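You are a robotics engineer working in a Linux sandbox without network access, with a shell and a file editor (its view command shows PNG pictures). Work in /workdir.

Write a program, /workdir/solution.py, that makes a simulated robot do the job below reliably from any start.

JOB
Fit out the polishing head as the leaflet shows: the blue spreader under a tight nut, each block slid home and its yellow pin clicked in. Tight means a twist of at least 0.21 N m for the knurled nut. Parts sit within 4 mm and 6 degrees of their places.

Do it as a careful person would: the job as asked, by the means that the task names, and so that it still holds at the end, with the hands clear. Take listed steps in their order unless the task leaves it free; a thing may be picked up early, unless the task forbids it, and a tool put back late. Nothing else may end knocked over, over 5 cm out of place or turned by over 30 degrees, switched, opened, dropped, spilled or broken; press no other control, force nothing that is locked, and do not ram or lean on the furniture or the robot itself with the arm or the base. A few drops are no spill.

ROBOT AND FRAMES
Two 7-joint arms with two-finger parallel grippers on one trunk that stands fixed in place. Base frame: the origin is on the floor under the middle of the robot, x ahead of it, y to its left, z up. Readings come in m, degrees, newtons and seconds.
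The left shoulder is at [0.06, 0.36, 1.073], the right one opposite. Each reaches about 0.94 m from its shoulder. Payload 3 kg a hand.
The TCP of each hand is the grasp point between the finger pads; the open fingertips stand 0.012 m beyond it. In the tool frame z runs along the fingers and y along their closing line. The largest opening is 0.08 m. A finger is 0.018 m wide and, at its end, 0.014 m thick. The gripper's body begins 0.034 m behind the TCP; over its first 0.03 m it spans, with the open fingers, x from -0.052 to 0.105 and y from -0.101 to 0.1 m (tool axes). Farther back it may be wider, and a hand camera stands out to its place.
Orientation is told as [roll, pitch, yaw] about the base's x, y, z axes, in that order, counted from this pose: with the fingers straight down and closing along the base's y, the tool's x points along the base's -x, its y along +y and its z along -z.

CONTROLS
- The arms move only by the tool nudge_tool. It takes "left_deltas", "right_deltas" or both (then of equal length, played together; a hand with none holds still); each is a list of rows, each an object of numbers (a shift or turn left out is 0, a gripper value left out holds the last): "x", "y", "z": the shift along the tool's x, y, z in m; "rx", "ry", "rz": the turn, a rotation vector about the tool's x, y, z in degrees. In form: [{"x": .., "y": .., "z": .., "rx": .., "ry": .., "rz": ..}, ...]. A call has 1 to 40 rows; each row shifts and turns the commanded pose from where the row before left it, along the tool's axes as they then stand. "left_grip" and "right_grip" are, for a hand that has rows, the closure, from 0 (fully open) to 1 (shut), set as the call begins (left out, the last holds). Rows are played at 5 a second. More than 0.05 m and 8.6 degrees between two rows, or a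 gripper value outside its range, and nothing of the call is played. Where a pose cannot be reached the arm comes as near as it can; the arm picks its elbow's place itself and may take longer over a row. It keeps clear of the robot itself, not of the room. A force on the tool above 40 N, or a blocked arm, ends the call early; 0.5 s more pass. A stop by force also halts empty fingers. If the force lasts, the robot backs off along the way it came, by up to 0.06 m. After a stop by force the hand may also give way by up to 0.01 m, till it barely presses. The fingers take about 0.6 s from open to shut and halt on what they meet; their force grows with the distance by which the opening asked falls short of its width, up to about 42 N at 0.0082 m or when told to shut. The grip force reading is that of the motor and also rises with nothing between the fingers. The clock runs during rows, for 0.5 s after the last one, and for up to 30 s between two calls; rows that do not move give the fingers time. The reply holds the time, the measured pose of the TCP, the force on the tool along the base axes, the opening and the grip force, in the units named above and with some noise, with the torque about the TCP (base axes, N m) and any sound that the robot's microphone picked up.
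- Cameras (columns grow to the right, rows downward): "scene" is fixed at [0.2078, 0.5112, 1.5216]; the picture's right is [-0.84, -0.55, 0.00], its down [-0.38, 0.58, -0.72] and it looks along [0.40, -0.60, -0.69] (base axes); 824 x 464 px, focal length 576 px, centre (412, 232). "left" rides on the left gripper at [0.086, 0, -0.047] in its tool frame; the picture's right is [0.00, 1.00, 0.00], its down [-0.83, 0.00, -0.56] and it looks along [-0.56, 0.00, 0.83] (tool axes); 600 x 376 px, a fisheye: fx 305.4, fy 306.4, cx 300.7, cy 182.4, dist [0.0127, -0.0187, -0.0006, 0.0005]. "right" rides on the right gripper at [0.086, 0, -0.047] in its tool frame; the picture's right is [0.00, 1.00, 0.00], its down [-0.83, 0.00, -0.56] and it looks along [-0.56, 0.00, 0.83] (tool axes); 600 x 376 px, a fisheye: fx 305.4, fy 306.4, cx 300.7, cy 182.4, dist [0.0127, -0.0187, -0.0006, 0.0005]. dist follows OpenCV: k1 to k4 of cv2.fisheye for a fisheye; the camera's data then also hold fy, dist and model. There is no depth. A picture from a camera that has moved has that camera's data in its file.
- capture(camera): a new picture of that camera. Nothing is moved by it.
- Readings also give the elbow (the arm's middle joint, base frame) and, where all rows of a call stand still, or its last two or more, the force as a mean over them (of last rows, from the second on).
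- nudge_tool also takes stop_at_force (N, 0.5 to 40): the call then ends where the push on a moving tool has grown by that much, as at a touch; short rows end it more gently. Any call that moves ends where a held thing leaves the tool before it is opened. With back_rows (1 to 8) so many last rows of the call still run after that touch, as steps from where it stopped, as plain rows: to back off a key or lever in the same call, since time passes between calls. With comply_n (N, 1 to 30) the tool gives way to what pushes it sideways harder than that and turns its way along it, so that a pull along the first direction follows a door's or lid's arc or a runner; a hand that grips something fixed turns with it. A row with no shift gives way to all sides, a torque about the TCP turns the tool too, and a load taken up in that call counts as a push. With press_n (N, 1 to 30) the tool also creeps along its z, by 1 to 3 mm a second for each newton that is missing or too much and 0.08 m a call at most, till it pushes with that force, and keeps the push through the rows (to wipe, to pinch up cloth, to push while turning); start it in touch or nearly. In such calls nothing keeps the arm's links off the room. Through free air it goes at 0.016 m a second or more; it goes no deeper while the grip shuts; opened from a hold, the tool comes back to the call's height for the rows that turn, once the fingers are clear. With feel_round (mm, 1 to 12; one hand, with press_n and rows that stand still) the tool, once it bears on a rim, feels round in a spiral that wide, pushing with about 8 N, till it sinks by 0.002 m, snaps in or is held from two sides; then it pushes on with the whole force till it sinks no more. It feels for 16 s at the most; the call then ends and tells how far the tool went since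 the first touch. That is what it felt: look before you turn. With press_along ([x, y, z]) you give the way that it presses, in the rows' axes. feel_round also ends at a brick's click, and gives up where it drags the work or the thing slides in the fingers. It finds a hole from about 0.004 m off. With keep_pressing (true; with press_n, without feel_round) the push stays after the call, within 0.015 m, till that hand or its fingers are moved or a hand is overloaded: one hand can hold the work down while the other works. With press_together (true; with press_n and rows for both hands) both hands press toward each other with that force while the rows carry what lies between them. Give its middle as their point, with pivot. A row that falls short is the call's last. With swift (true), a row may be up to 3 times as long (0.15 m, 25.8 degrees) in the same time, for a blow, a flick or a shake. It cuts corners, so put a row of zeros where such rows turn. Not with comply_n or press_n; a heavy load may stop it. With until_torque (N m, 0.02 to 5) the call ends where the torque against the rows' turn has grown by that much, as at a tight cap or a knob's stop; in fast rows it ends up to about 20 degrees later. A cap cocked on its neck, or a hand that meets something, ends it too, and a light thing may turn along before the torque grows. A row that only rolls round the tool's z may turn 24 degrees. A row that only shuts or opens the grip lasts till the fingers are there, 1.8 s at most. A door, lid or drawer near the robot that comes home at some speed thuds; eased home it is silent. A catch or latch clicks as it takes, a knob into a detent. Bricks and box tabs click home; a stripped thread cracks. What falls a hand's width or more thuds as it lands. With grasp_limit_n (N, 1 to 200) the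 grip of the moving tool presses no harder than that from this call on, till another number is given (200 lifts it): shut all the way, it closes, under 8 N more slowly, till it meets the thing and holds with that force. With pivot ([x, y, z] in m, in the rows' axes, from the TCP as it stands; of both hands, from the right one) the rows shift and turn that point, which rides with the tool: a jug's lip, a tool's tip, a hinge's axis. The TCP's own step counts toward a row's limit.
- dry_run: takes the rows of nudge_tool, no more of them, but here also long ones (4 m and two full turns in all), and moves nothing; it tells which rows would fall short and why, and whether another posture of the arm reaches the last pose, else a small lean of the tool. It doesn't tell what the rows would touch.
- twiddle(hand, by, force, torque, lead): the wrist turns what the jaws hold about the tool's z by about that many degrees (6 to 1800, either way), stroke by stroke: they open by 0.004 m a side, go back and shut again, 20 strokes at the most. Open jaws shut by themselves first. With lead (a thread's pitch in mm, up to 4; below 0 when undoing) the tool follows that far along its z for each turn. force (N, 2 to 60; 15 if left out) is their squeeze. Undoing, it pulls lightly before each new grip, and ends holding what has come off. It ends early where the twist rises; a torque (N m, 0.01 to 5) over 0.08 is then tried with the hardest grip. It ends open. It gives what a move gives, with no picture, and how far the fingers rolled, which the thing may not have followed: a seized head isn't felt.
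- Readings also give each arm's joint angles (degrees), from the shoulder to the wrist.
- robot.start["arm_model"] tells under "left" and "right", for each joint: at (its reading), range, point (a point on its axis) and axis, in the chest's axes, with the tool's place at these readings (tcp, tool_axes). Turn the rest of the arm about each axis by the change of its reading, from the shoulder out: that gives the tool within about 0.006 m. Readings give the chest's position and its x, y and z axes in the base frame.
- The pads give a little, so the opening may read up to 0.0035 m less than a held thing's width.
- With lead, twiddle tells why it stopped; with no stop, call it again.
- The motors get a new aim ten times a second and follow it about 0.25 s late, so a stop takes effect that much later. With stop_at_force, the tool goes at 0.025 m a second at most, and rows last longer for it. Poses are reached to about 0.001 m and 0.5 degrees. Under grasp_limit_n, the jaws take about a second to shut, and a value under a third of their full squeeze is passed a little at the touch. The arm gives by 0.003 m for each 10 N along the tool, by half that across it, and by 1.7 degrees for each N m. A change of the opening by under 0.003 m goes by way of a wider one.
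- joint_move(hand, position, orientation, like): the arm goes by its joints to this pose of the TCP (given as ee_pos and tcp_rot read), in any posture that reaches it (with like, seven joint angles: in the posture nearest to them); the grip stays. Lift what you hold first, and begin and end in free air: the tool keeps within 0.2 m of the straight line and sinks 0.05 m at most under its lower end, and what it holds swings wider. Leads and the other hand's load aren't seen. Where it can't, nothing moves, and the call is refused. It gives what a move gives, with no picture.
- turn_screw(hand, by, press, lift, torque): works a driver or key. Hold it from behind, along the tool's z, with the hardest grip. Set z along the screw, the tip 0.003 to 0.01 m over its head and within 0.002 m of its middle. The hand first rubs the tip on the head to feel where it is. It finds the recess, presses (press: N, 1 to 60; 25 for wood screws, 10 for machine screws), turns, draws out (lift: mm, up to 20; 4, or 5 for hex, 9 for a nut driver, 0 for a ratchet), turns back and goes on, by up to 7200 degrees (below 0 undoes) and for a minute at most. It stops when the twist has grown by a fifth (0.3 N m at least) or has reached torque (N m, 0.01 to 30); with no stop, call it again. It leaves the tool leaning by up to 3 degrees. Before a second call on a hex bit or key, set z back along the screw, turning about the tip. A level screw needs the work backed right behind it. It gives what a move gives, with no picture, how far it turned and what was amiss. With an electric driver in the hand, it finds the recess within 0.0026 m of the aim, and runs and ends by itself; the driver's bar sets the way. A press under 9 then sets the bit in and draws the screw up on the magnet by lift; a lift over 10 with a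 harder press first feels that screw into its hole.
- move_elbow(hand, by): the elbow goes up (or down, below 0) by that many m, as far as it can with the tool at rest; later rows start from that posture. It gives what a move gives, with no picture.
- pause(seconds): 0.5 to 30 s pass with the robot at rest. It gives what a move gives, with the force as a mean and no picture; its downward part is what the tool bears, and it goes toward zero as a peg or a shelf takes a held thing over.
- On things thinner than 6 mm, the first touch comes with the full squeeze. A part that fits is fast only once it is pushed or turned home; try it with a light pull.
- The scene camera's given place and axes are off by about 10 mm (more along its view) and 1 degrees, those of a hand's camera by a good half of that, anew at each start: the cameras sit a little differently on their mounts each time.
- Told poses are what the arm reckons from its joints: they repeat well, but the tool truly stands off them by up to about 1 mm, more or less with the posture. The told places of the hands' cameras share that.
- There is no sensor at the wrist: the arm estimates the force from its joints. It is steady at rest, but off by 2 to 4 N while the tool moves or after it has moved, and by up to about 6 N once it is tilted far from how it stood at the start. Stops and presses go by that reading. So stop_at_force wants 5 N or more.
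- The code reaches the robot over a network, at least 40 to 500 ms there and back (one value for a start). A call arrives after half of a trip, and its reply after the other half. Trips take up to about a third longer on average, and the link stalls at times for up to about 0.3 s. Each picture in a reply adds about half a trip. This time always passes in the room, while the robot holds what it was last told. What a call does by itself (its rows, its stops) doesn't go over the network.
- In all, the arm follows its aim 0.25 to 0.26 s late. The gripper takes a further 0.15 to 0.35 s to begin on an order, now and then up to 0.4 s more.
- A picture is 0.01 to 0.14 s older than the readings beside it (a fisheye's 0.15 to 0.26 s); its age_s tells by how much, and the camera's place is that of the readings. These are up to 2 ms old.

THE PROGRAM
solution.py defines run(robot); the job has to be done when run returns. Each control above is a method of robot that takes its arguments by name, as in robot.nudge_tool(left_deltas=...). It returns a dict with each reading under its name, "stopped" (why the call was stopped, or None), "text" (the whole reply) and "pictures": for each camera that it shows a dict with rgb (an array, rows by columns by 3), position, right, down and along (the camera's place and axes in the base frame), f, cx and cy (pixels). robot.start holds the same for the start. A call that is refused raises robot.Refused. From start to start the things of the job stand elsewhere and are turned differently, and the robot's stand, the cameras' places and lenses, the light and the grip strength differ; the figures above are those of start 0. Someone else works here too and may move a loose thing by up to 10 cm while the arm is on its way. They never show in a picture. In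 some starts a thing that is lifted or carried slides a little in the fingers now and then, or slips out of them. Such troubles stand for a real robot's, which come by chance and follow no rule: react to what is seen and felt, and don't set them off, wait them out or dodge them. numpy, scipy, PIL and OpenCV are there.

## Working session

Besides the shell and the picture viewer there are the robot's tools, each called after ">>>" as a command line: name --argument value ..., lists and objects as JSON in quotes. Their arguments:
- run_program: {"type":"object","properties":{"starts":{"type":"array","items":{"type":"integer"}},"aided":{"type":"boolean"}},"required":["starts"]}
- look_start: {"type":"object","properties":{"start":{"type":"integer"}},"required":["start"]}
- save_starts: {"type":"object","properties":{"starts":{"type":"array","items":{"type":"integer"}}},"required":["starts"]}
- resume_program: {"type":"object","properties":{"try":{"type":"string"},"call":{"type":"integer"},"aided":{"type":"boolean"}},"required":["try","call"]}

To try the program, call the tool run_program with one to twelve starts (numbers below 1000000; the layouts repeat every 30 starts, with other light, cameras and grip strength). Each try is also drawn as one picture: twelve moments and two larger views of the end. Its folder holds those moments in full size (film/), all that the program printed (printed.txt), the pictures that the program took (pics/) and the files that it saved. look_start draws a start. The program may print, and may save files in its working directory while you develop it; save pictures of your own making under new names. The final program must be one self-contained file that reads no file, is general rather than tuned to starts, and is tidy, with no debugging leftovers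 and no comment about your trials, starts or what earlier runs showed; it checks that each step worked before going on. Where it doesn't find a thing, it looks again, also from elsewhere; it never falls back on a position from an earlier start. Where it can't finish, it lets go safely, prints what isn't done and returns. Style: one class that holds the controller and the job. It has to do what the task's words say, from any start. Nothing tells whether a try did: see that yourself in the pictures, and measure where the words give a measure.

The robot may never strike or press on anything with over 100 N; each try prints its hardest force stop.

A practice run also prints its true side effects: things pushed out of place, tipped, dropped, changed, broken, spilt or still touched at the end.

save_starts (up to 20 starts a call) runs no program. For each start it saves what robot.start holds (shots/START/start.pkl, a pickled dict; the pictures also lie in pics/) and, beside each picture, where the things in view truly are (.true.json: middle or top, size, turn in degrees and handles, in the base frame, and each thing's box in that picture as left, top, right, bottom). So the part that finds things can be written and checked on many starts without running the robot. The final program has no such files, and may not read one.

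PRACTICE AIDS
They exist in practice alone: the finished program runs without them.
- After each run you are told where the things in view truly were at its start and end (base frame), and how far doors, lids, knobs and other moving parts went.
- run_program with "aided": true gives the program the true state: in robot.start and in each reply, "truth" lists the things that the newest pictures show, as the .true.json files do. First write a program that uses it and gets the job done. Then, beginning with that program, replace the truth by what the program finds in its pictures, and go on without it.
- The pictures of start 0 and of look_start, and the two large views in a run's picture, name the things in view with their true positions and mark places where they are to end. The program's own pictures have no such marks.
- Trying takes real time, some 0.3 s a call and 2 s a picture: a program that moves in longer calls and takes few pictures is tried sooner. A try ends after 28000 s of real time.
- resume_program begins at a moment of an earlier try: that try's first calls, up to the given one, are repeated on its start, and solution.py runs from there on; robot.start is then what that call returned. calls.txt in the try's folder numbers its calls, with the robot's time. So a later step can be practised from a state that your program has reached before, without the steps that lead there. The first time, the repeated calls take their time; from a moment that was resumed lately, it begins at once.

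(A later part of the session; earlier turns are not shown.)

View /workdir/v/a.png

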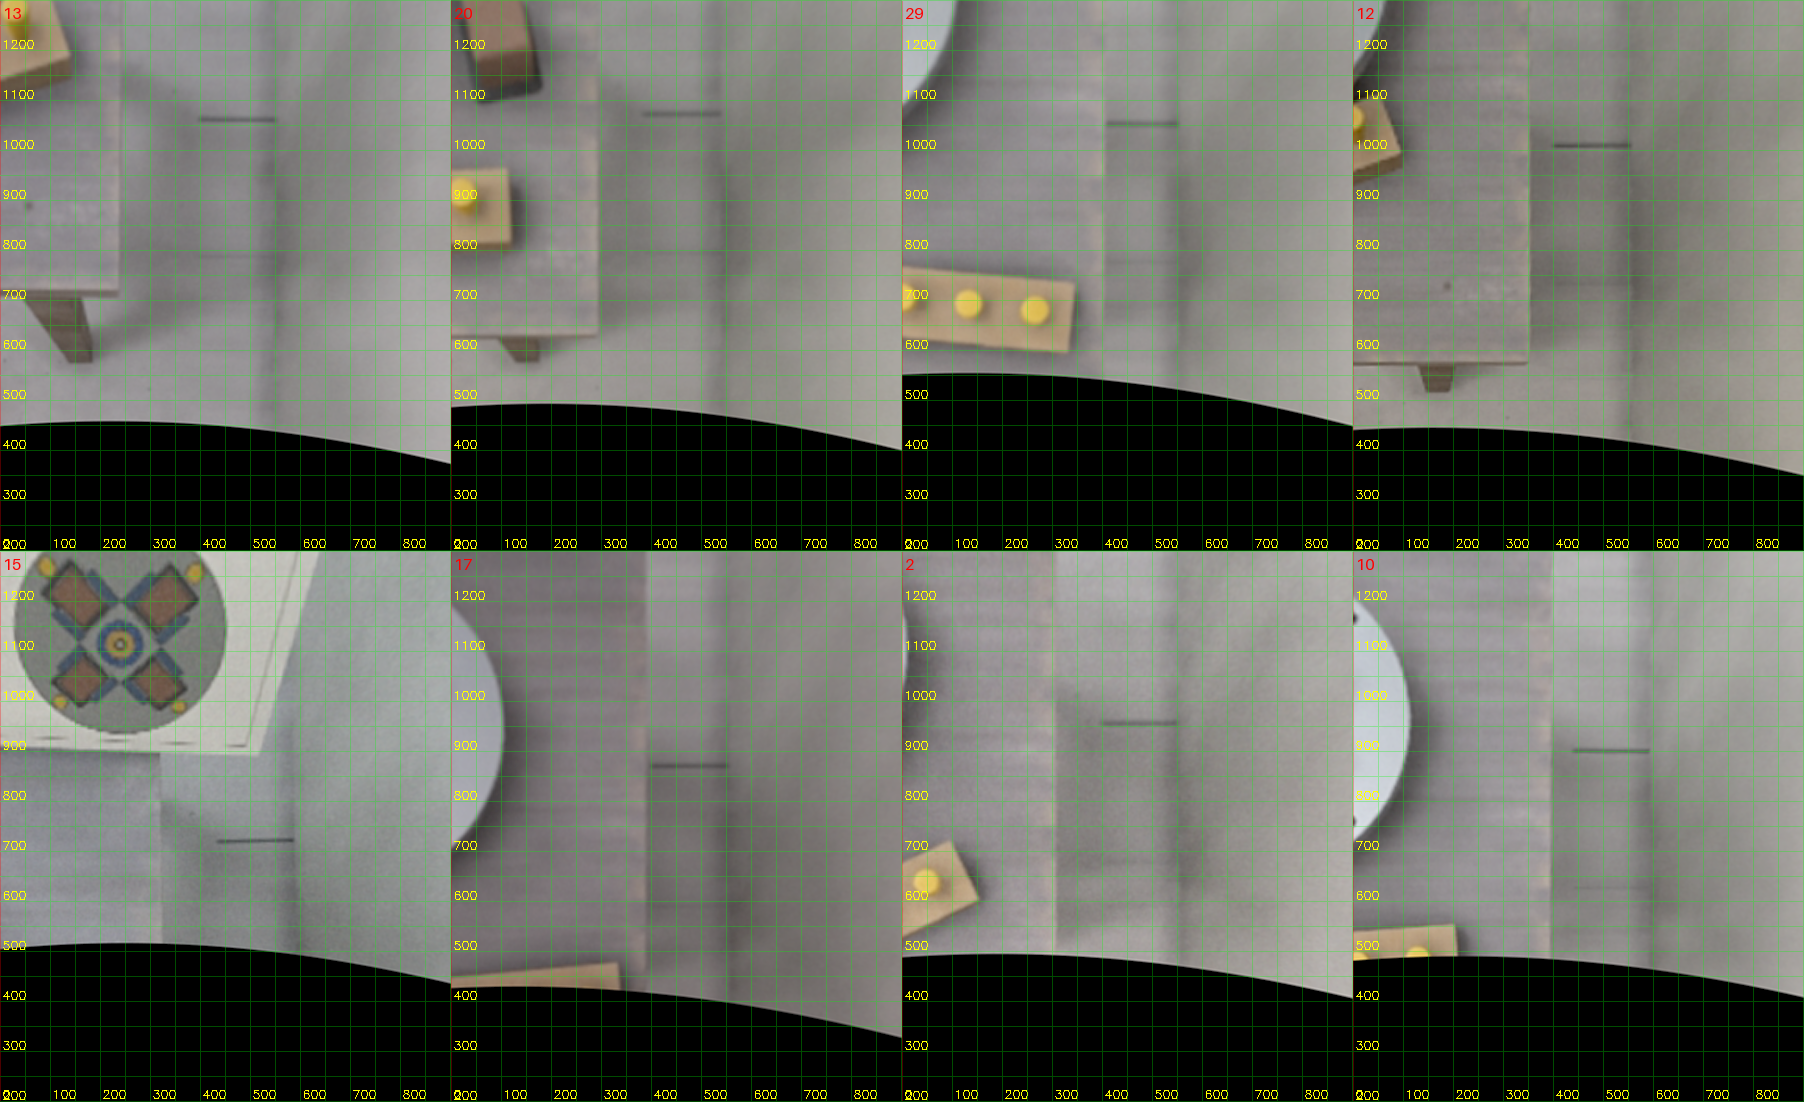

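```bash
cd /workdir/dev
cat > core.py <<'EOF'
"""Fits out the polishing head: spreader, knurled nut, four abrasive blocks, four locking pins.

Lengths are in metres and angles in degrees. A pose of a hand is (TCP, yaw, lean): the tool is
turned by yaw about the vertical and leans about its closing line, the fingers towards the camera.
"""
from types import SimpleNamespace as Record

import cv2
import numpy as np
from scipy.optimize import least_squares
from scipy.spatial.transform import Rotation

UP = np.array([0.0, 0.0, 1.0])
HANDS = ("right", "left")
SIDE = {"right": 1.0, "left": -1.0}

# The bench and the head. Heights on the head count from the top of its disc.
BENCH_Z = 0.72
DISC_HEIGHT, DISC_RADIUS = 0.044, 0.105
HOLE_ORBIT, HOLE_RADIUS = 0.094, 0.0042
RAIL_INNER, RAIL_OUTER, RAIL_START, RAIL_END, RAIL_TOP = 0.0185, 0.0285, 0.030, 0.066, 0.009
CARRY_HEIGHT = 0.15


def heading(angle):
    """The level unit vector at an angle from the base's x."""
    a = np.radians(angle)
    return np.stack([np.cos(a), np.sin(a), np.zeros_like(a)], -1)


def bearing(vector):
    return float(np.degrees(np.arctan2(vector[1], vector[0])))


def wrap(angle, period=360.0):
    return (angle + period / 2) % period - period / 2


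def turned(yaw=0.0, pitch=0.0, roll=0.0):
    return Rotation.from_euler("xyz", [roll, pitch, yaw], degrees=True).as_matrix()


def tool_axes(yaw, lean, roll=0.0):
    return turned(yaw, lean, roll) @ np.diag([-1.0, 1.0, -1.0])


def project(view, points):
    """The pixels of points in the base frame."""
    q = (np.asarray(points, float) - view.origin) @ view.axes
    r = np.hypot(q[..., 0], q[..., 1]) + 1e-12
    if view.dist is None:
        radius = r / np.maximum(q[..., 2], 1e-6)
    else:
        theta = np.arctan2(r, q[..., 2])
        radius = theta * np.polyval([*view.dist[::-1], 1.0], theta * theta)
    return view.centre + view.focal * q[..., :2] * (radius / r)[..., None]


def cast(view, pixels, z):
    """Where the rays through pixels meet the level z."""
    q = (np.asarray(pixels, float) - view.centre) / view.focal
    radius = np.hypot(q[..., 0], q[..., 1]) + 1e-12
    theta = np.arctan(radius)
    if view.dist is not None:
        for _ in range(8):
            theta = radius / np.polyval([*view.dist[::-1], 1.0], theta * theta)
    ray = np.concatenate([q * (np.sin(theta) / radius)[..., None], np.cos(theta)[..., None]], -1) @ view.axes.T
    return view.origin + ray * (z - view.origin[2]) / np.minimum(ray[..., 2:], -1e-6)


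def sample(image, pixels):
    """The image's values at an array (rows by columns by 2) of pixels."""
    pixels = pixels.astype(np.float32)
    return cv2.remap(image, pixels[..., 0], pixels[..., 1], cv2.INTER_LINEAR, borderMode=cv2.BORDER_REPLICATE)


def in_frame(view, pixels, border=2):
    rows, columns = view.rgb.shape[:2]
    u, v = pixels[..., 0], pixels[..., 1]
    return (u >= border) & (u <= columns - 1 - border) & (v >= border) & (v <= rows - 1 - border)


def remounted(view, mount):
    """The view with its camera shifted and turned on its mount."""
    return Record(**{**vars(view), "origin": view.told_origin + view.told_axes @ mount[:3],
                     "axes": view.told_axes @ Rotation.from_rotvec(mount[3:]).as_matrix()})


def make_view(camera, picture, mount):
    u, _, vt = np.linalg.svd(np.array([picture["right"], picture["down"], picture["along"]], float).T)
    view = Record(camera=camera, rgb=np.asarray(picture["rgb"]), told_axes=u @ vt,
                  told_origin=np.array(picture["position"], float),
                  centre=np.array([picture["cx"], picture["cy"]], float),
                  focal=np.array([picture["f"], picture.get("fy", picture["f"])], float),
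                  dist=np.array(picture["dist"], float) if picture.get("model") == "fisheye" else None)
    view.light = np.log(view.rgb.astype(np.float32).mean(2) + 8)
    return remounted(view, mount)


def level_grid(xs, ys, z):
    return np.stack(np.broadcast_arrays(xs[:, None], ys[None, :], z), -1)


def match_head(view, xs, ys, z, yaws):
    """How well the pattern of the eight rails fits at each yaw and each place of a level grid."""
    cell = xs[1] - xs[0]
    half = int(0.072 / cell)
    pixels = project(view, level_grid(xs, ys, z))
    seen = in_frame(view, pixels).astype(np.uint8)
    red = sample(np.log(view.rgb[..., 0].astype(np.float32) + 8), pixels)
    red = np.minimum(red - cv2.GaussianBlur(red, (0, 0), 0.015 / cell), 0.3) * seen
    ticks = np.arange(-half, half + 1) * cell
    whole = cv2.erode(seen, np.ones((half, half), np.uint8))
    scores = []
    for yaw in yaws:
        local = np.abs(level_grid(ticks, ticks, 0.0) @ turned(yaw))[..., :2]
        far, near = local.max(-1), local.min(-1)
        rails = (far > RAIL_START) & (far < RAIL_END) & (near > RAIL_INNER) & (near < RAIL_OUTER)
        pattern = -cv2.GaussianBlur(rails.astype(np.float32), (0, 0), 0.003 / cell)
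        scores.append(np.pad(cv2.matchTemplate(red, pattern, cv2.TM_CCOEFF_NORMED), half) * whole)
    return np.array(scores)


def find_hole(view, guess, radius, reach):
    """The middle of a dark round hole in a level face within reach of a guess, or None."""
    cell = 0.0004
    ticks = np.arange(-int((reach + 2 * radius) / cell), int((reach + 2 * radius) / cell) + 1) * cell
    patch = sample(view.light, project(view, level_grid(guess[0] + ticks, guess[1] + ticks, guess[2])))
    span = int(1.5 * radius / cell)
    offsets = np.arange(-span, span + 1) * cell
    r = np.hypot(offsets[:, None], offsets[None, :])
    inside, ring = (r < 0.85 * radius), (r > 1.15 * radius) & (r < 1.5 * radius)
    response = cv2.filter2D(patch, -1, (ring / ring.sum() - inside / inside.sum()).astype(np.float32))
    response[np.hypot(ticks[:, None], ticks[None, :]) > reach] = -np.inf
    i, j = np.unravel_index(np.argmax(response), response.shape)
    middle = np.array([guess[0] + ticks[i], guess[1] + ticks[j], guess[2]])
    spokes = heading(np.arange(0.0, 360.0, 10.0))
    steps = np.linspace(0.5 * radius, 1.5 * radius, 41)
    for _ in range(2):
        pixels = project(view, middle + spokes[:, None] * steps[None, :, None])
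        slope = np.gradient(cv2.GaussianBlur(sample(view.grey, pixels), (9, 1), 2), axis=1)
        weight = np.maximum(slope - 0.5 * slope.max(1, keepdims=True), 0) + 1e-12
        edge = (weight * steps).sum(1) / weight.sum(1)
        usable = in_frame(view, pixels[:, -1]) & (slope.max(1) > 0.25 * np.median(slope.max(1)))
        design = np.c_[spokes[:, :2], np.ones(len(spokes))]
        for limit in (0.25, 0.12, 0.12):
            if usable.sum() < 24:
                return None
            fit = np.linalg.lstsq(design[usable], edge[usable], rcond=None)[0]
            usable &= np.abs(design @ fit - edge) < limit * radius
        middle[:2] += fit[:2]
    clear = response[i, j] > 0.15 and usable.sum() >= 26 and abs(fit[2] / radius - 1) < 0.2
    return middle if clear else None


def hole_places(centre, yaw):
    return centre + HOLE_ORBIT * heading(yaw + 90.0 * np.arange(4))


class Unfinished(Exception):
    """A step cannot be done."""


class HeadFitter:
    """The controller and the job."""

    def __init__(self, robot):
        self.robot = robot
        self.state = robot.start
        self.mount = {camera: np.zeros(6) for camera in (*HANDS, "scene")}
        self.arm = {hand: self.read_arm(hand) for hand in HANDS}
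        self.bench = BENCH_Z
        self.head = None
        self.slot_yaw = 0.0

    # ---- arms

    def read_arm(self, hand):
        model = self.robot.start["arm_model"][hand]
        points, axes = np.array(model["point"]), np.array(model["axis"])
        fingers = np.array(model["tool_axes"])[2]
        wrist_to_tcp = np.array(model["tcp"]) - points[5]
        length = wrist_to_tcp @ fingers
        return Record(shoulder=np.array(self.robot.start["chest position"]) + points[1],
                      upper=np.linalg.norm(points[3] - points[1]), fore=np.linalg.norm(points[5] - points[3]),
                      length=length, offset=np.linalg.norm(wrist_to_tcp - length * fingers),
                      roll_range=model["range"][6])

    def azimuth(self, hand, point):
        return bearing(point - self.arm[hand].shoulder)

    def slack(self, hand, tcp, yaw, lean):
        """How much farther the wrist could stretch at this pose; below zero it is out of reach."""
        arm, axes = self.arm[hand], tool_axes(yaw, lean)
        to_wrist = tcp - arm.length * axes[:, 2] - arm.shoulder
        free_roll = SIDE[hand] * (bearing(to_wrist) - yaw)
        roll = free_roll + wrap(bearing([-to_wrist @ axes[:, 0], SIDE[hand] * to_wrist @ axes[:, 1]]) - free_roll)
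        allowed = np.clip(roll, arm.roll_range[0] + 4, arm.roll_range[1] - 4)
        a = np.radians(allowed)
        wrist = to_wrist - arm.offset * (SIDE[hand] * np.sin(a) * axes[:, 1] - np.cos(a) * axes[:, 0])
        distance = np.linalg.norm(wrist)
        if abs(roll - allowed) > 12 or distance < 0.28:
            return -1.0
        return arm.upper + arm.fore - distance

    def pose(self, hand):
        """The measured TCP and tool axes."""
        roll, pitch, yaw = self.state[hand + "_tcp_rot"]
        return np.array(self.state[hand + "_ee_pos"], float), tool_axes(yaw, pitch, roll)

    def attitude(self, hand):
        """The measured yaw, counted on through full turns of the wrist, and the lean."""
        _, lean, yaw = self.state[hand + "_tcp_rot"]
        expected = self.azimuth(hand, self.pose(hand)[0]) - SIDE[hand] * self.state[hand + "_joint angles"][6]
        return expected + wrap(yaw - expected), lean

    def rows_through(self, hand, poses, step, turn):
        """Rows for nudge_tool that lead from the measured pose through the given ones."""
        here, axes = self.pose(hand)
        last = (here, *self.attitude(hand))
        rows = []
        for pose in poses:
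            swing = np.hypot(pose[1] - last[1], pose[2] - last[2])
            count = int(max(1, np.ceil(np.linalg.norm(pose[0] - last[0]) / step), np.ceil(swing / turn)))
            for share in np.arange(1, count + 1) / count:
                there, yaw, lean = (a + share * (b - a) for a, b in zip(last, pose))
                new_axes = tool_axes(yaw, lean)
                values = [*((there - here) @ axes), *Rotation.from_matrix(axes.T @ new_axes).as_rotvec(degrees=True)]
                rows.append(dict(zip(("x", "y", "z", "rx", "ry", "rz"), map(float, values))))
                here, axes = there, new_axes
            last = pose
        return rows

    def play(self, hand, rows, opening=None, **options):
        """Plays rows; tells whether they ran to their end."""
        if opening is not None:
            options[hand + "_grip"] = float(np.clip(1 - opening / 0.08, 0, 1))
        for first in range(0, len(rows), 40):
            self.state = self.robot.nudge_tool(**{hand + "_deltas": rows[first:first + 40]}, **options)
            if self.state["stopped"]:
                return False
        return True

    def move(self, hand, *poses, step=0.045, turn=7.5, rest=0, **options):
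        return self.play(hand, self.rows_through(hand, poses, step, turn) + [{}] * rest, **options)

    def travel(self, hand, tcp, yaw, lean, **options):
        """Goes to a pose over the top of the work, turning the wrist where the arm has room to."""
        here, (yaw0, lean0) = self.pose(hand)[0], self.attitude(hand)
        height = self.bench + CARRY_HEIGHT
        first, last = (np.array([p[0], p[1], max(p[2], height)]) for p in (here, tcp))
        poses = [(first, yaw0, lean0)]
        shoulder = self.arm[hand].shoulder
        for share in np.linspace(0, 1, 7)[1:-1]:
            point, way = first + share * (last - first), (yaw0 + share * (yaw - yaw0), lean0 + share * (lean - lean0))
            inward = heading(bearing(shoulder - point))
            while self.slack(hand, point, *way) < 0.02 and np.linalg.norm((point - shoulder)[:2]) > 0.6:
                point = point + 0.01 * inward
            poses.append((point, *way))
        poses.append((last, yaw, lean))
        if last[2] > tcp[2]:
            poses.append((tcp, yaw, lean))
        if not self.move(hand, *poses, rest=2, **options):
            raise Unfinished(f"the {hand} arm was stopped on its way: {self.state['stopped']}")

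    def park(self, hand):
        """Takes a hand out of the other arm's way."""
        place = self.arm[hand].shoulder + ([0.33, 0.0, -0.02] if hand == "right" else [0.30, 0.26, -0.02])
        if np.linalg.norm(self.pose(hand)[0] - place) > 0.02:
            self.travel(hand, place, self.azimuth(hand, place), 0.0)

    def use(self, hand):
        """Clears the way for a hand."""
        self.park("left" if hand == "right" else "right")

    # ---- seeing

    def look(self, camera):
        self.state = self.robot.capture(camera=camera)
        return make_view(camera, self.state["pictures"][camera], self.mount[camera])

    def look_at(self, hand, target, turn, lean, distance):
        """Takes a picture of a point, or from as near to it as the arm reaches."""
        self.use(hand)
        yaw = self.azimuth(hand, target) + SIDE[hand] * turn
        axes = tool_axes(yaw, lean)
        tcp = target - axes @ (np.array([0.086, 0.0, -0.047]) + distance * np.array([-0.5, 0.0, 0.866]))
        shoulder = self.arm[hand].shoulder
        way = heading(bearing(shoulder - target)) * np.sign(np.linalg.norm((tcp - shoulder)[:2]) - 0.5)
        for _ in range(40):
            if self.slack(hand, tcp, yaw, lean) < 0.04:
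                tcp = tcp + 0.01 * way
        self.travel(hand, tcp, yaw, lean)
        return self.look(hand)

    def find_head(self):
        """Finds the head roughly by the pattern of its rails."""
        xs, ys, yaws = np.arange(0.1, 1.1, 0.003), np.arange(-0.6, 0.6, 0.003), np.arange(0.0, 90.0, 6.0)
        z = self.bench + DISC_HEIGHT + RAIL_TOP / 2
        scores = [match_head(make_view(camera, picture, self.mount[camera]), xs, ys, z, yaws)
                  for camera, picture in self.robot.start["pictures"].items()]
        stands = [("right", 0.50, -0.15, 15.0), ("right", 0.58, -0.20, 0.0), ("right", 0.42, -0.25, 25.0),
                  ("left", 0.50, 0.15, 15.0), ("left", 0.58, 0.30, 0.0), ("left", 0.42, 0.20, 25.0)]
        for hand, x, y, lean in stands:
            self.use(hand)
            self.travel(hand, np.array([x, y, self.bench + 0.32]), 0.0, lean)
            scores.append(match_head(self.look(hand), xs, ys, z, yaws))
            best = np.max(scores, axis=0)
            k, i, j = np.unravel_index(np.argmax(best), best.shape)
            if best[k, i, j] > 0.6:
                self.head, self.slot_yaw = np.array([xs[i], ys[j], self.bench + DISC_HEIGHT]), yaws[k]
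                return
        raise Unfinished("the polishing head was not found")

    def calibrate(self, hand):
        """Measures the head, and how the hand's camera sits on its mount, from the four pin holes."""
        views, fit = [], np.r_[self.head, self.slot_yaw, self.mount[hand]]
        start, spread = fit.copy(), np.array([0.02, 0.02, 0.005, 5.0, *[0.005] * 3, *[0.012] * 3])

        def misfit(x):
            holes = hole_places(x[:3], x[3])
            errors = [project(remounted(view, x[4:]), holes[k]) - pixel for view, k, pixel in marks]
            return np.concatenate([*errors, 0.3 * (x - start) / spread])

        stands = [(0, 15, 0.26), (-70, 0, 0.19), (10, 0, 0.16), (90, 10, 0.19), (175, 32, 0.19),
                  (130, 20, 0.24), (45, 25, 0.22)]
        for count, (turn, lean, distance) in enumerate(stands, 1):
            views.append(self.look_at(hand, fit[:3], turn, lean, distance))
            for reach in (0.02, 0.004):
                marks = []
                for view in views:
                    view = remounted(view, fit[4:])
                    for k, guess in enumerate(hole_places(fit[:3], fit[3])):
                        hole = find_hole(view, guess, HOLE_RADIUS, reach)
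                        if hole is not None:
                            marks.append((view, k, project(view, hole)))
                result = least_squares(misfit, fit, loss="cauchy" if reach < 0.01 else "soft_l1", x_scale=spread)
                fit = result.x
            good = np.sum(np.hypot(*result.fun[:2 * len(marks)].reshape(-1, 2).T) < 1.0)
            if count >= 5 and good >= 13:
                break
        if good < 9:
            raise Unfinished(f"the {hand} camera could not make out the holes of the head")
        self.mount[hand] = fit[4:]
        print(hand, 'calibrated', count, len(marks), good, fit[:4].round(4), (fit[4:7]*1000).round(1), np.degrees(fit[7:]).round(2), np.abs(result.fun[:2*len(marks)]).mean().round(2))
        return fit[:3], fit[3], [remounted(view, fit[4:]) for view in views]
EOF
sed -i 's/    view.light = np.log(view.rgb.astype(np.float32).mean(2) + 8)/    view.grey = view.rgb.astype(np.float32).mean(2)/; s/patch = sample(view.light, project(view, level_grid(guess\[0\] + ticks, guess\[1\] + ticks, guess\[2\])))/patch = np.log(8 + sample(view.grey, project(view, level_grid(guess[0] + ticks, guess[1] + ticks, guess[2]))))/' core.py
cat > t8.py <<'EOF'
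from core import *
import lib,time
xs, ys, yaws = np.arange(0.1, 1.1, 0.003), np.arange(-0.6, 0.6, 0.003), np.arange(0.0, 90.0, 6.0)
for i in range(0,40):
    d=lib.start(i); s=f'{i:2d}'; t=time.time()
    for c,p in d['pictures'].items():
        sc=match_head(make_view(c,p,np.zeros(6)),xs,ys,0.7685,yaws)
        k,a,b=np.unravel_index(np.argmax(sc),sc.shape); m=sc.max(0); best=m[a,b]; m[max(a-25,0):a+25,max(b-25,0):b+25]=0
        s+=f' | {c[0]} {best:.2f} ({xs[a]:.3f},{ys[b]:.3f},{yaws[k]:.0f}) 2nd {m.max():.2f}'
    print(s,round(time.time()-t,2))
EOF
python3 t8.py
```

```text
 0 | s 0.37 (0.322,-0.102,0) 2nd 0.34 | r 0.63 (0.742,-0.171,42) 2nd 0.52 | l 0.68 (0.736,-0.171,42) 2nd 0.42 0.2
 1 | s 0.65 (0.793,-0.129,42) 2nd 0.40 | r 0.69 (0.781,-0.132,48) 2nd 0.40 | l 0.66 (0.793,-0.129,42) 2nd 0.44 0.14
 2 | s 0.44 (0.523,0.255,6) 2nd 0.41 | r 0.68 (0.688,-0.030,48) 2nd 0.42 | l 0.67 (0.697,-0.027,42) 2nd 0.36 0.14
 3 | s 0.55 (0.805,-0.207,48) 2nd 0.41 | r 0.48 (0.781,-0.234,42) 2nd 0.41 | l 0.70 (0.787,-0.216,42) 2nd 0.47 0.13
 4 | s 0.65 (0.805,-0.093,48) 2nd 0.43 | r 0.66 (0.796,-0.078,42) 2nd 0.40 | l 0.66 (0.802,-0.084,48) 2nd 0.36 0.13
 5 | s 0.39 (0.739,-0.402,0) 2nd 0.35 | r 0.64 (0.790,-0.075,42) 2nd 0.40 | l 0.62 (0.802,-0.093,48) 2nd 0.43 0.14
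 6 | s 0.66 (0.685,-0.156,48) 2nd 0.41 | r 0.68 (0.694,-0.186,42) 2nd 0.35 | l 0.74 (0.682,-0.165,42) 2nd 0.39 0.14
 7 | s 0.70 (0.754,-0.216,42) 2nd 0.38 | r 0.75 (0.742,-0.237,42) 2nd 0.43 | l 0.73 (0.754,-0.231,42) 2nd 0.45 0.13
 8 | s 0.58 (0.679,-0.096,48) 2nd 0.37 | r 0.69 (0.685,-0.129,42) 2nd 0.39 | l 0.69 (0.700,-0.132,48) 2nd 0.40 0.13
 9 | s 0.46 (0.835,-0.150,42) 2nd 0.41 | r 0.76 (0.790,-0.123,48) 2nd 0.42 | l 0.69 (0.796,-0.135,42) 2nd 0.41 0.13
10 | s 0.63 (0.652,-0.081,42) 2nd 0.37 | r 0.70 (0.640,-0.078,42) 2nd 0.39 | l 0.70 (0.634,-0.069,48) 2nd 0.46 0.13
11 | s 0.38 (0.277,0.024,0) 2nd 0.35 | r 0.71 (0.787,-0.180,42) 2nd 0.41 | l 0.71 (0.775,-0.159,42) 2nd 0.39 0.13
12 | s 0.71 (0.751,-0.006,48) 2nd 0.41 | r 0.66 (0.742,-0.030,42) 2nd 0.40 | l 0.73 (0.739,-0.024,42) 2nd 0.40 0.13
13 | s 0.58 (0.790,-0.027,42) 2nd 0.37 | r 0.57 (0.784,-0.036,42) 2nd 0.40 | l 0.64 (0.784,-0.024,42) 2nd 0.42 0.13
14 | s 0.57 (0.676,-0.051,42) 2nd 0.44 | r 0.68 (0.694,-0.132,48) 2nd 0.39 | l 0.66 (0.688,-0.114,42) 2nd 0.49 0.13
15 | s 0.68 (0.448,-0.069,42) 2nd 0.44 | r 0.39 (0.841,0.009,42) 2nd 0.37 | l 0.37 (0.526,0.456,84) 2nd 0.37 0.13
16 | s 0.61 (0.787,-0.213,42) 2nd 0.38 | r 0.67 (0.799,-0.225,48) 2nd 0.38 | l 0.75 (0.799,-0.225,42) 2nd 0.47 0.13
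17 | s 0.62 (0.577,-0.021,48) 2nd 0.47 | r 0.68 (0.598,-0.021,48) 2nd 0.40 | l 0.69 (0.592,-0.009,48) 2nd 0.46 0.13
18 | s 0.60 (0.676,-0.090,42) 2nd 0.39 | r 0.63 (0.697,-0.078,48) 2nd 0.40 | l 0.67 (0.688,-0.084,48) 2nd 0.38 0.13
19 | s 0.63 (0.781,-0.090,42) 2nd 0.35 | r 0.67 (0.793,-0.126,42) 2nd 0.42 | l 0.66 (0.793,-0.129,48) 2nd 0.36 0.13
20 | s 0.37 (0.832,-0.219,84) 2nd 0.36 | r 0.67 (0.787,-0.021,48) 2nd 0.42 | l 0.70 (0.793,-0.015,48) 2nd 0.42 0.13
21 | s 0.36 (0.607,-0.312,24) 2nd 0.36 | r 0.69 (0.790,-0.144,48) 2nd 0.43 | l 0.58 (0.793,-0.117,48) 2nd 0.41 0.13
22 | s 0.42 (0.454,0.072,0) 2nd 0.38 | r 0.66 (0.628,-0.075,48) 2nd 0.35 | l 0.69 (0.640,-0.075,48) 2nd 0.39 0.13
23 | s 0.76 (0.808,-0.090,48) 2nd 0.41 | r 0.69 (0.811,-0.075,42) 2nd 0.45 | l 0.76 (0.790,-0.069,42) 2nd 0.51 0.13
24 | s 0.61 (0.715,-0.153,48) 2nd 0.36 | r 0.70 (0.697,-0.123,48) 2nd 0.42 | l 0.66 (0.694,-0.132,48) 2nd 0.39 0.13
25 | s 0.69 (0.823,-0.132,48) 2nd 0.42 | r 0.78 (0.781,-0.126,42) 2nd 0.47 | l 0.69 (0.787,-0.120,48) 2nd 0.43 0.13
26 | s 0.61 (0.817,-0.138,48) 2nd 0.45 | r 0.67 (0.787,-0.129,42) 2nd 0.41 | l 0.69 (0.802,-0.123,42) 2nd 0.48 0.13
27 | s 0.65 (0.796,-0.138,42) 2nd 0.40 | r 0.60 (0.784,-0.132,42) 2nd 0.43 | l 0.69 (0.790,-0.120,42) 2nd 0.49 0.13
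28 | s 0.77 (0.667,-0.132,42) 2nd 0.42 | r 0.63 (0.694,-0.129,42) 2nd 0.38 | l 0.73 (0.694,-0.138,48) 2nd 0.44 0.13
29 | s 0.41 (0.775,0.000,48) 2nd 0.41 | r 0.76 (0.787,-0.027,42) 2nd 0.43 | l 0.73 (0.787,-0.021,42) 2nd 0.42 0.13
30 | s 0.73 (0.733,-0.177,48) 2nd 0.41 | r 0.74 (0.730,-0.186,48) 2nd 0.49 | l 0.75 (0.739,-0.165,42) 2nd 0.40 0.14
31 | s 0.63 (0.793,-0.126,48) 2nd 0.40 | r 0.61 (0.808,-0.120,48) 2nd 0.36 | l 0.73 (0.793,-0.123,42) 2nd 0.45 0.13
32 | s 0.75 (0.646,-0.006,48) 2nd 0.38 | r 0.65 (0.691,-0.030,48) 2nd 0.43 | l 0.77 (0.694,-0.030,42) 2nd 0.43 0.13
33 | s 0.50 (0.814,-0.234,42) 2nd 0.41 | r 0.70 (0.790,-0.228,42) 2nd 0.43 | l 0.64 (0.793,-0.237,42) 2nd 0.35 0.14
34 | s 0.46 (0.781,-0.429,0) 2nd 0.39 | r 0.68 (0.790,-0.075,42) 2nd 0.42 | l 0.63 (0.802,-0.099,48) 2nd 0.42 0.14
35 | s 0.62 (0.811,-0.102,48) 2nd 0.38 | r 0.73 (0.787,-0.081,42) 2nd 0.40 | l 0.72 (0.790,-0.075,42) 2nd 0.42 0.13
36 | s 0.69 (0.706,-0.174,42) 2nd 0.41 | r 0.63 (0.694,-0.186,42) 2nd 0.43 | l 0.71 (0.691,-0.171,42) 2nd 0.45 0.14
37 | s 0.45 (0.745,-0.222,42) 2nd 0.37 | r 0.63 (0.739,-0.234,42) 2nd 0.43 | l 0.74 (0.748,-0.225,42) 2nd 0.46 0.13
38 | s 0.39 (0.436,0.150,0) 2nd 0.37 | r 0.68 (0.694,-0.135,42) 2nd 0.40 | l 0.75 (0.688,-0.117,48) 2nd 0.47 0.14
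39 | s 0.67 (0.793,-0.123,42) 2nd 0.38 | r 0.63 (0.799,-0.123,42) 2nd 0.38 | l 0.76 (0.793,-0.123,42) 2nd 0.44 0.14
```

```bash
cd /workdir/dev; python3 - <<'EOF'
s=open('core.py').read()
s=s.replace('''    def look_at(self, hand, target, turn, lean, distance):''','''    def look_at(self, hand, target, yaw, lean, distance):''')
s=s.replace('''        yaw = self.azimuth(hand, target) + SIDE[hand] * turn
        axes = tool_axes(yaw, lean)
        tcp = target - axes @''','''        tcp = target - tool_axes(yaw, lean) @''')
s=s.replace('''            views.append(self.look_at(hand, fit[:3], turn, lean, distance))''','''            yaw = self.azimuth(hand, self.head) + SIDE[hand] * turn
            views.append(self.look_at(hand, fit[:3], yaw, lean, distance))''')
open('core.py','w').write(s)
EOF
cat > harness.py <<'EOF'


# ======================= dev harness =======================
import pickle, traceback
class Logged:
    def __init__(s, robot):
        s._r = robot; s.start = robot.start; s.Refused = robot.Refused; s.log = []; s.n = 0; s.tag = ''; s.quiet = False
    def __getattr__(s, name):
        f = getattr(s._r, name)
        def call(**kw):
            r = f(**kw); s.n += 1
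            h = kw.get('hand') or kw.get('camera') or ('left' if 'left_deltas' in kw else 'right')
            if name == 'capture':
                s.log.append(dict(tag=f'c{s.n} {s.tag}', cam=h, pic=r['pictures'][h], truth=r.get('truth'), state={k: v for k, v in r.items() if k not in ('pictures', 'truth', 'text')}))
                print(f'  [{s.n}] pic#{len(s.log)-1} {h}')
            elif name != 'dry_run':
                o = {k: (len(v) if k.endswith('deltas') else (round(v, 3) if isinstance(v, float) else v)) for k, v in kw.items() if k not in ('hand', 'press_along', 'position', 'orientation', 'like', 'pivot')}
                extra = {k: v for k, v in r.items() if k not in s.start and k != 'truth' and 'mean force' not in k and 'allow a turn' not in k and not k.startswith(('stopped', 'stops so'))}
                print(f"  [{s.n}] {name[:5]} {h[0]} {str(o).replace(chr(39),'').replace('right_','').replace('left_','')} t{r['time']} {r[h+'_ee_pos']} {r[h+'_tcp_rot']} F{r[h+'_contact_force']} w{r[h+'_grip_width']} q{[round(q) for q in r[h+'_joint angles']]} e{[round(q,2) for q in r[h+'_elbow']]}", ('STOP:' + r['stopped'][:110]) if r['stopped'] else '', extra or '')
            return r
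        return call
    def save(s, **extra):
        pickle.dump(s.log, open('log.pkl', 'wb')); pickle.dump(extra, open('extra.pkl', 'wb'))
EOF
cat > exp1.py <<'EOF'
def run(robot):
    R=Logged(robot); f=HeadFitter(R); out={}
    try:
        f.find_head(); print('coarse',f.head,f.slot_yaw)
        for hand in HANDS:
            c,yaw,views=f.calibrate(hand); out[hand]=(c,yaw)
            if hand=='right': f.head,f.slot_yaw=c,yaw
            R.tag='survey'
            if hand=='right':
                f.look_at(hand,f.head+[-0.10,-0.02,-0.044],0,22,0.34)
                f.look_at(hand,f.head+[0.0,0.12,-0.044],190,32,0.30)
            else:
                f.look_at(hand,f.head+[-0.10,0.28,-0.044],0,22,0.34)
                f.look_at(hand,f.head+[-0.03,0.17,-0.044],-30,10,0.22)
            R.tag=''
        f.look('scene')
    except Exception: traceback.print_exc(file=__import__('sys').stdout)
    R.save(mount=f.mount,heads=out,start={k:v for k,v in robot.start.items() if k!='pictures'})
EOF
cat core.py harness.py exp1.py > ../solution.py
```

```text
(no output)
```

>>> run_program --starts '[13,15]'

```text
start 13: the program ran to its end; ended at 6 s after 3 calls; force stops 0; side effects: none; picture: runs/007_start13/film.png
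truly, at the start (base frame, m): water spreader middle [0.721, 0.112, 0.724], turned -103.0 degrees; abrasive block middle [0.626, 0.045, 0.738], turned -123.0 degrees; abrasive block middle [0.607, 0.162, 0.738], turned 22.0 degrees; abrasive block middle [0.6, 0.25, 0.738], turned 108.0 degrees; abrasive block middle [0.743, 0.295, 0.738], turned 132.0 degrees; knurled nut middle [0.682, 0.373, 0.728], turned 169.0 degrees; locking pin middle [0.654, -0.053, 0.747], turned -71.0 degrees; locking pin middle [0.667, -0.091, 0.747], turned -71.0 degrees; locking pin middle [0.68, -0.129, 0.747], turned -71.0 degrees; locking pin middle [0.693, -0.167, 0.747], turned -71.0 degrees; pin rack middle [0.674, -0.11, 0.731], turned -71.0 degrees
truly, at the end (base frame, m): water spreader middle [0.721, 0.112, 0.724], turned -103.0 degrees; abrasive block middle [0.626, 0.045, 0.738], turned -123.0 degrees; abrasive block middle [0.607, 0.162, 0.738], turned 22.0 degrees; abrasive block middle [0.6, 0.25, 0.738], turned 108.0 degrees; abrasive block middle [0.743, 0.295, 0.738], turned 132.0 degrees; knurled nut middle [0.682, 0.373, 0.728], turned 169.0 degrees; locking pin middle [0.654, -0.053, 0.747], turned -71.0 degrees; locking pin middle [0.667, -0.091, 0.747], turned -71.0 degrees; locking pin middle [0.68, -0.129, 0.747], turned -71.0 degrees; locking pin middle [0.693, -0.167, 0.747], turned -71.0 degrees; pin rack middle [0.674, -0.11, 0.731], turned -71.0 degrees
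  [1] nudge l {deltas: 15} t3.8 [0.3599, 0.6206, 1.0533] [-0.1, 0.1, 40.9] F[-0.5, -1.6, 0.9] w0.08 q[-23, -26, -17, 147, -9, 59, 7] e[-0.01, 0.36, 1.39]  
  [2] nudge r {deltas: 9} t6.1 [0.5002, -0.1494, 1.0394] [-0.2, 14.9, 0.2] F[1.2, -2.0, 0.2] w0.08 q[15, 0, 9, 122, 6, 73, 21] e[0.13, -0.33, 1.39]  
  [3] pic#0 right
coarse [ 0.784 -0.024  0.764] 42.0
Traceback (most recent call last):
  File "solution.py", line 374, in run
    c,yaw,views=f.calibrate(hand); out[hand]=(c,yaw)
                ~~~~~~~~~~~^^^^^^
  File "solution.py", line 327, in calibrate
    views.append(self.look_at(hand, fit[:3], yaw, lean, distance))
                 ~~~~~~~~~~~~^^^^^^^^^^^^^^^^^^^^^^^^^^^^^^^^^^^^
  File "solution.py", line 284, in look_at
    self.use(hand)
    ~~~~~~~~^^^^^^
  File "solution.py", line 274, in use
    self.park("left" if hand == "right" else "right")
    ~~~~~~~~~^^^^^^^^^^^^^^^^^^^^^^^^^^^^^^^^^^^^^^^^
  File "solution.py", line 269, in park
    if np.linalg.norm(self.pose(hand)[0] - place) > 0.02:
                      ~~~~~~~~~^^^^^^
  File "solution.py", line 208, in pose
    roll, pitch, yaw = self.state[hand + "_tcp_rot"]
                       ~~~~~~~~~~^^^^^^^^^^^^^^^^^^^
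KeyError: 'left_tcp_rot'

start 15: the program ran to its end; ended at 7 s after 3 calls; force stops 0; side effects: none; picture: runs/007_start15/film.png
truly, at the start (base frame, m): water spreader middle [0.535, 0.029, 0.724], turned -124.0 degrees; abrasive block middle [0.347, -0.166, 0.738], turned -75.0 degrees; abrasive block middle [0.327, 0.198, 0.738], turned 69.0 degrees; abrasive block middle [0.247, 0.249, 0.738], turned 114.0 degrees; abrasive block middle [0.28, 0.014, 0.738], turned 24.0 degrees; knurled nut middle [0.355, 0.285, 0.728], turned 37.0 degrees; locking pin middle [0.255, -0.075, 0.747], turned -100.0 degrees; locking pin middle [0.249, -0.114, 0.747], turned -100.0 degrees; locking pin middle [0.242, -0.154, 0.747], turned -100.0 degrees; locking pin middle [0.236, -0.193, 0.747], turned -100.0 degrees; leaflet middle [0.734, -0.134, 0.853], turned -93.0 degrees; laid stone strip middle [0.54, 0.203, 0.728], turned -46.0 degrees; laid stone strip middle [0.516, 0.204, 0.728], turned -46.0 degrees; laid stone strip middle [0.564, 0.203, 0.728], turned -46.0 degrees; laid stone strip middle [0.529, 0.256, 0.728], turned 44.0 degrees; laid stone strip middle [0.553, 0.256, 0.728], turned 44.0 degrees
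truly, at the end (base frame, m): water spreader middle [0.535, 0.029, 0.724], turned -124.0 degrees; abrasive block middle [0.347, -0.166, 0.738], turned -75.0 degrees; abrasive block middle [0.327, 0.198, 0.738], turned 69.0 degrees; abrasive block middle [0.247, 0.249, 0.738], turned 114.0 degrees; abrasive block middle [0.28, 0.014, 0.738], turned 24.0 degrees; knurled nut middle [0.355, 0.285, 0.728], turned 37.0 degrees; locking pin middle [0.255, -0.075, 0.747], turned -100.0 degrees; locking pin middle [0.249, -0.114, 0.747], turned -100.0 degrees; locking pin middle [0.242, -0.154, 0.747], turned -100.0 degrees; locking pin middle [0.236, -0.193, 0.747], turned -100.0 degrees; leaflet middle [0.734, -0.134, 0.853], turned -93.0 degrees; broken stone strip middle [0.483, 0.528, 0.724], turned -28.0 degrees; broken stone strip middle [0.511, 0.622, 0.724], turned -98.0 degrees; nail brush middle [0.595, 0.555, 0.737], turned -98.0 degrees; pin rack middle [0.246, -0.134, 0.731], turned -100.0 degrees; laid stone strip middle [0.521, 0.414, 0.728], turned -46.0 degrees
  [1] nudge l {deltas: 15} t3.8 [0.3599, 0.6205, 1.0524] [0.2, 0.2, 40.8] F[0.2, -2.4, 0.0] w0.08 q[-20, -27, -20, 147, -11, 59, 8] e[-0.02, 0.36, 1.39]  
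  [2] nudge r {deltas: 9} t6.2 [0.4995, -0.15, 1.04] [-0.2, 14.9, 0.1] F[-1.0, -0.6, 0.6] w0.08 q[13, 0, 11, 122, 6, 73, 21] e[0.13, -0.33, 1.39]  
  [3] pic#0 right
coarse [ 0.445 -0.066  0.764] 48.0
Traceback (most recent call last):
  File "solution.py", line 374, in run
    c,yaw,views=f.calibrate(hand); out[hand]=(c,yaw)
                ~~~~~~~~~~~^^^^^^
  File "solution.py", line 327, in calibrate
    views.append(self.look_at(hand, fit[:3], yaw, lean, distance))
                 ~~~~~~~~~~~~^^^^^^^^^^^^^^^^^^^^^^^^^^^^^^^^^^^^
  File "solution.py", line 284, in look_at
    self.use(hand)
    ~~~~~~~~^^^^^^
  File "solution.py", line 274, in use
    self.park("left" if hand == "right" else "right")
    ~~~~~~~~~^^^^^^^^^^^^^^^^^^^^^^^^^^^^^^^^^^^^^^^^
  File "solution.py", line 269, in park
    if np.linalg.norm(self.pose(hand)[0] - place) > 0.02:
                      ~~~~~~~~~^^^^^^
  File "solution.py", line 208, in pose
    roll, pitch, yaw = self.state[hand + "_tcp_rot"]
                       ~~~~~~~~~~^^^^^^^^^^^^^^^^^^^
KeyError: 'left_tcp_rot'
```

```bash
cd /workdir/dev; python3 - <<'EOF'
s=open('core.py').read()
s=s.replace('''        self.state = self.robot.capture(camera=camera)
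        return make_view(camera, self.state["pictures"][camera], self.mount[camera])''','''        return make_view(camera, self.robot.capture(camera=camera)["pictures"][camera], self.mount[camera])''')
open('core.py','w').write(s)
s=open('harness.py').read()
s=s.replace("import pickle, traceback\n","""import pickle, traceback, builtins
_LOG = []
def print(*a, **k):
    if not _LOG: _LOG.append(open('trace.txt', 'w', buffering=1))
    builtins.print(*a, file=_LOG[0])
""")
open('harness.py','w').write(s)
s=open('exp1.py').read()
s=s.replace("traceback.print_exc(file=__import__('sys').stdout)","print(traceback.format_exc()); builtins.print(traceback.format_exc()[-400:])")
open('exp1.py','w').write(s)
EOF
cat core.py harness.py exp1.py > ../solution.py
```

```text
(no output)
```

>>> run_program --starts '[13,15]' --aided true

```text
start 13: the program ran to its end; ended at 77 s after 33 calls; force stops 0; side effects: none; picture: runs/008_start13/film.png
truly, at the start (base frame, m): water spreader middle [0.721, 0.112, 0.724], turned -103.0 degrees; abrasive block middle [0.626, 0.045, 0.738], turned -123.0 degrees; abrasive block middle [0.607, 0.162, 0.738], turned 22.0 degrees; abrasive block middle [0.6, 0.25, 0.738], turned 108.0 degrees; abrasive block middle [0.743, 0.295, 0.738], turned 132.0 degrees; knurled nut middle [0.682, 0.373, 0.728], turned 169.0 degrees; locking pin middle [0.654, -0.053, 0.747], turned -71.0 degrees; locking pin middle [0.667, -0.091, 0.747], turned -71.0 degrees; locking pin middle [0.68, -0.129, 0.747], turned -71.0 degrees; locking pin middle [0.693, -0.167, 0.747], turned -71.0 degrees; pin rack middle [0.674, -0.11, 0.731], turned -71.0 degrees
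truly, at the end (base frame, m): water spreader middle [0.721, 0.112, 0.724], turned -103.0 degrees; abrasive block middle [0.626, 0.045, 0.738], turned -123.0 degrees; abrasive block middle [0.607, 0.162, 0.738], turned 22.0 degrees; abrasive block middle [0.6, 0.25, 0.738], turned 108.0 degrees; abrasive block middle [0.743, 0.295, 0.738], turned 132.0 degrees; knurled nut middle [0.682, 0.373, 0.728], turned 169.0 degrees; locking pin middle [0.654, -0.053, 0.747], turned -71.0 degrees; locking pin middle [0.667, -0.091, 0.747], turned -71.0 degrees; locking pin middle [0.68, -0.129, 0.747], turned -71.0 degrees; locking pin middle [0.693, -0.167, 0.747], turned -71.0 degrees; laid stone strip middle [0.853, 0.202, 0.728], turned 44.0 degrees; laid stone strip middle [0.877, 0.201, 0.728], turned 44.0 degrees; laid stone strip middle [0.866, 0.254, 0.728], turned -46.0 degrees; laid stone strip middle [0.901, 0.201, 0.728], turned 44.0 degrees; laid stone strip middle [0.89, 0.253, 0.728], turned -46.0 degrees; laid stone strip middle [0.925, 0.2, 0.728], turned 44.0 degrees

start 15: the program ran to its end; ended at 80 s after 33 calls; force stops 0; side effects: none; picture: runs/008_start15/film.png
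truly, at the start (base frame, m): water spreader middle [0.535, 0.029, 0.724], turned -124.0 degrees; abrasive block middle [0.347, -0.166, 0.738], turned -75.0 degrees; abrasive block middle [0.327, 0.198, 0.738], turned 69.0 degrees; abrasive block middle [0.247, 0.249, 0.738], turned 114.0 degrees; abrasive block middle [0.28, 0.014, 0.738], turned 24.0 degrees; knurled nut middle [0.355, 0.285, 0.728], turned 37.0 degrees; locking pin middle [0.255, -0.075, 0.747], turned -100.0 degrees; locking pin middle [0.249, -0.114, 0.747], turned -100.0 degrees; locking pin middle [0.242, -0.154, 0.747], turned -100.0 degrees; locking pin middle [0.236, -0.193, 0.747], turned -100.0 degrees; leaflet middle [0.734, -0.134, 0.853], turned -93.0 degrees; laid stone strip middle [0.54, 0.203, 0.728], turned -46.0 degrees; laid stone strip middle [0.516, 0.204, 0.728], turned -46.0 degrees; laid stone strip middle [0.564, 0.203, 0.728], turned -46.0 degrees; laid stone strip middle [0.529, 0.256, 0.728], turned 44.0 degrees; laid stone strip middle [0.553, 0.256, 0.728], turned 44.0 degrees
truly, at the end (base frame, m): water spreader middle [0.535, 0.029, 0.724], turned -124.0 degrees; abrasive block middle [0.347, -0.166, 0.738], turned -75.0 degrees; abrasive block middle [0.327, 0.198, 0.738], turned 69.0 degrees; abrasive block middle [0.247, 0.249, 0.738], turned 114.0 degrees; abrasive block middle [0.28, 0.014, 0.738], turned 24.0 degrees; knurled nut middle [0.355, 0.285, 0.728], turned 37.0 degrees; locking pin middle [0.255, -0.075, 0.747], turned -100.0 degrees; locking pin middle [0.249, -0.114, 0.747], turned -100.0 degrees; locking pin middle [0.242, -0.154, 0.747], turned -100.0 degrees; locking pin middle [0.236, -0.193, 0.747], turned -100.0 degrees; laid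 stone strip middle [0.503, 0.152, 0.728], turned 44.0 degrees; laid stone strip middle [0.527, 0.151, 0.728], turned 44.0 degrees; laid stone strip middle [0.551, 0.151, 0.728], turned 44.0 degrees; laid stone strip middle [0.516, 0.204, 0.728], turned -46.0 degrees; laid stone strip middle [0.54, 0.203, 0.728], turned -46.0 degrees; laid stone strip middle [0.574, 0.15, 0.728], turned 44.0 degrees
```

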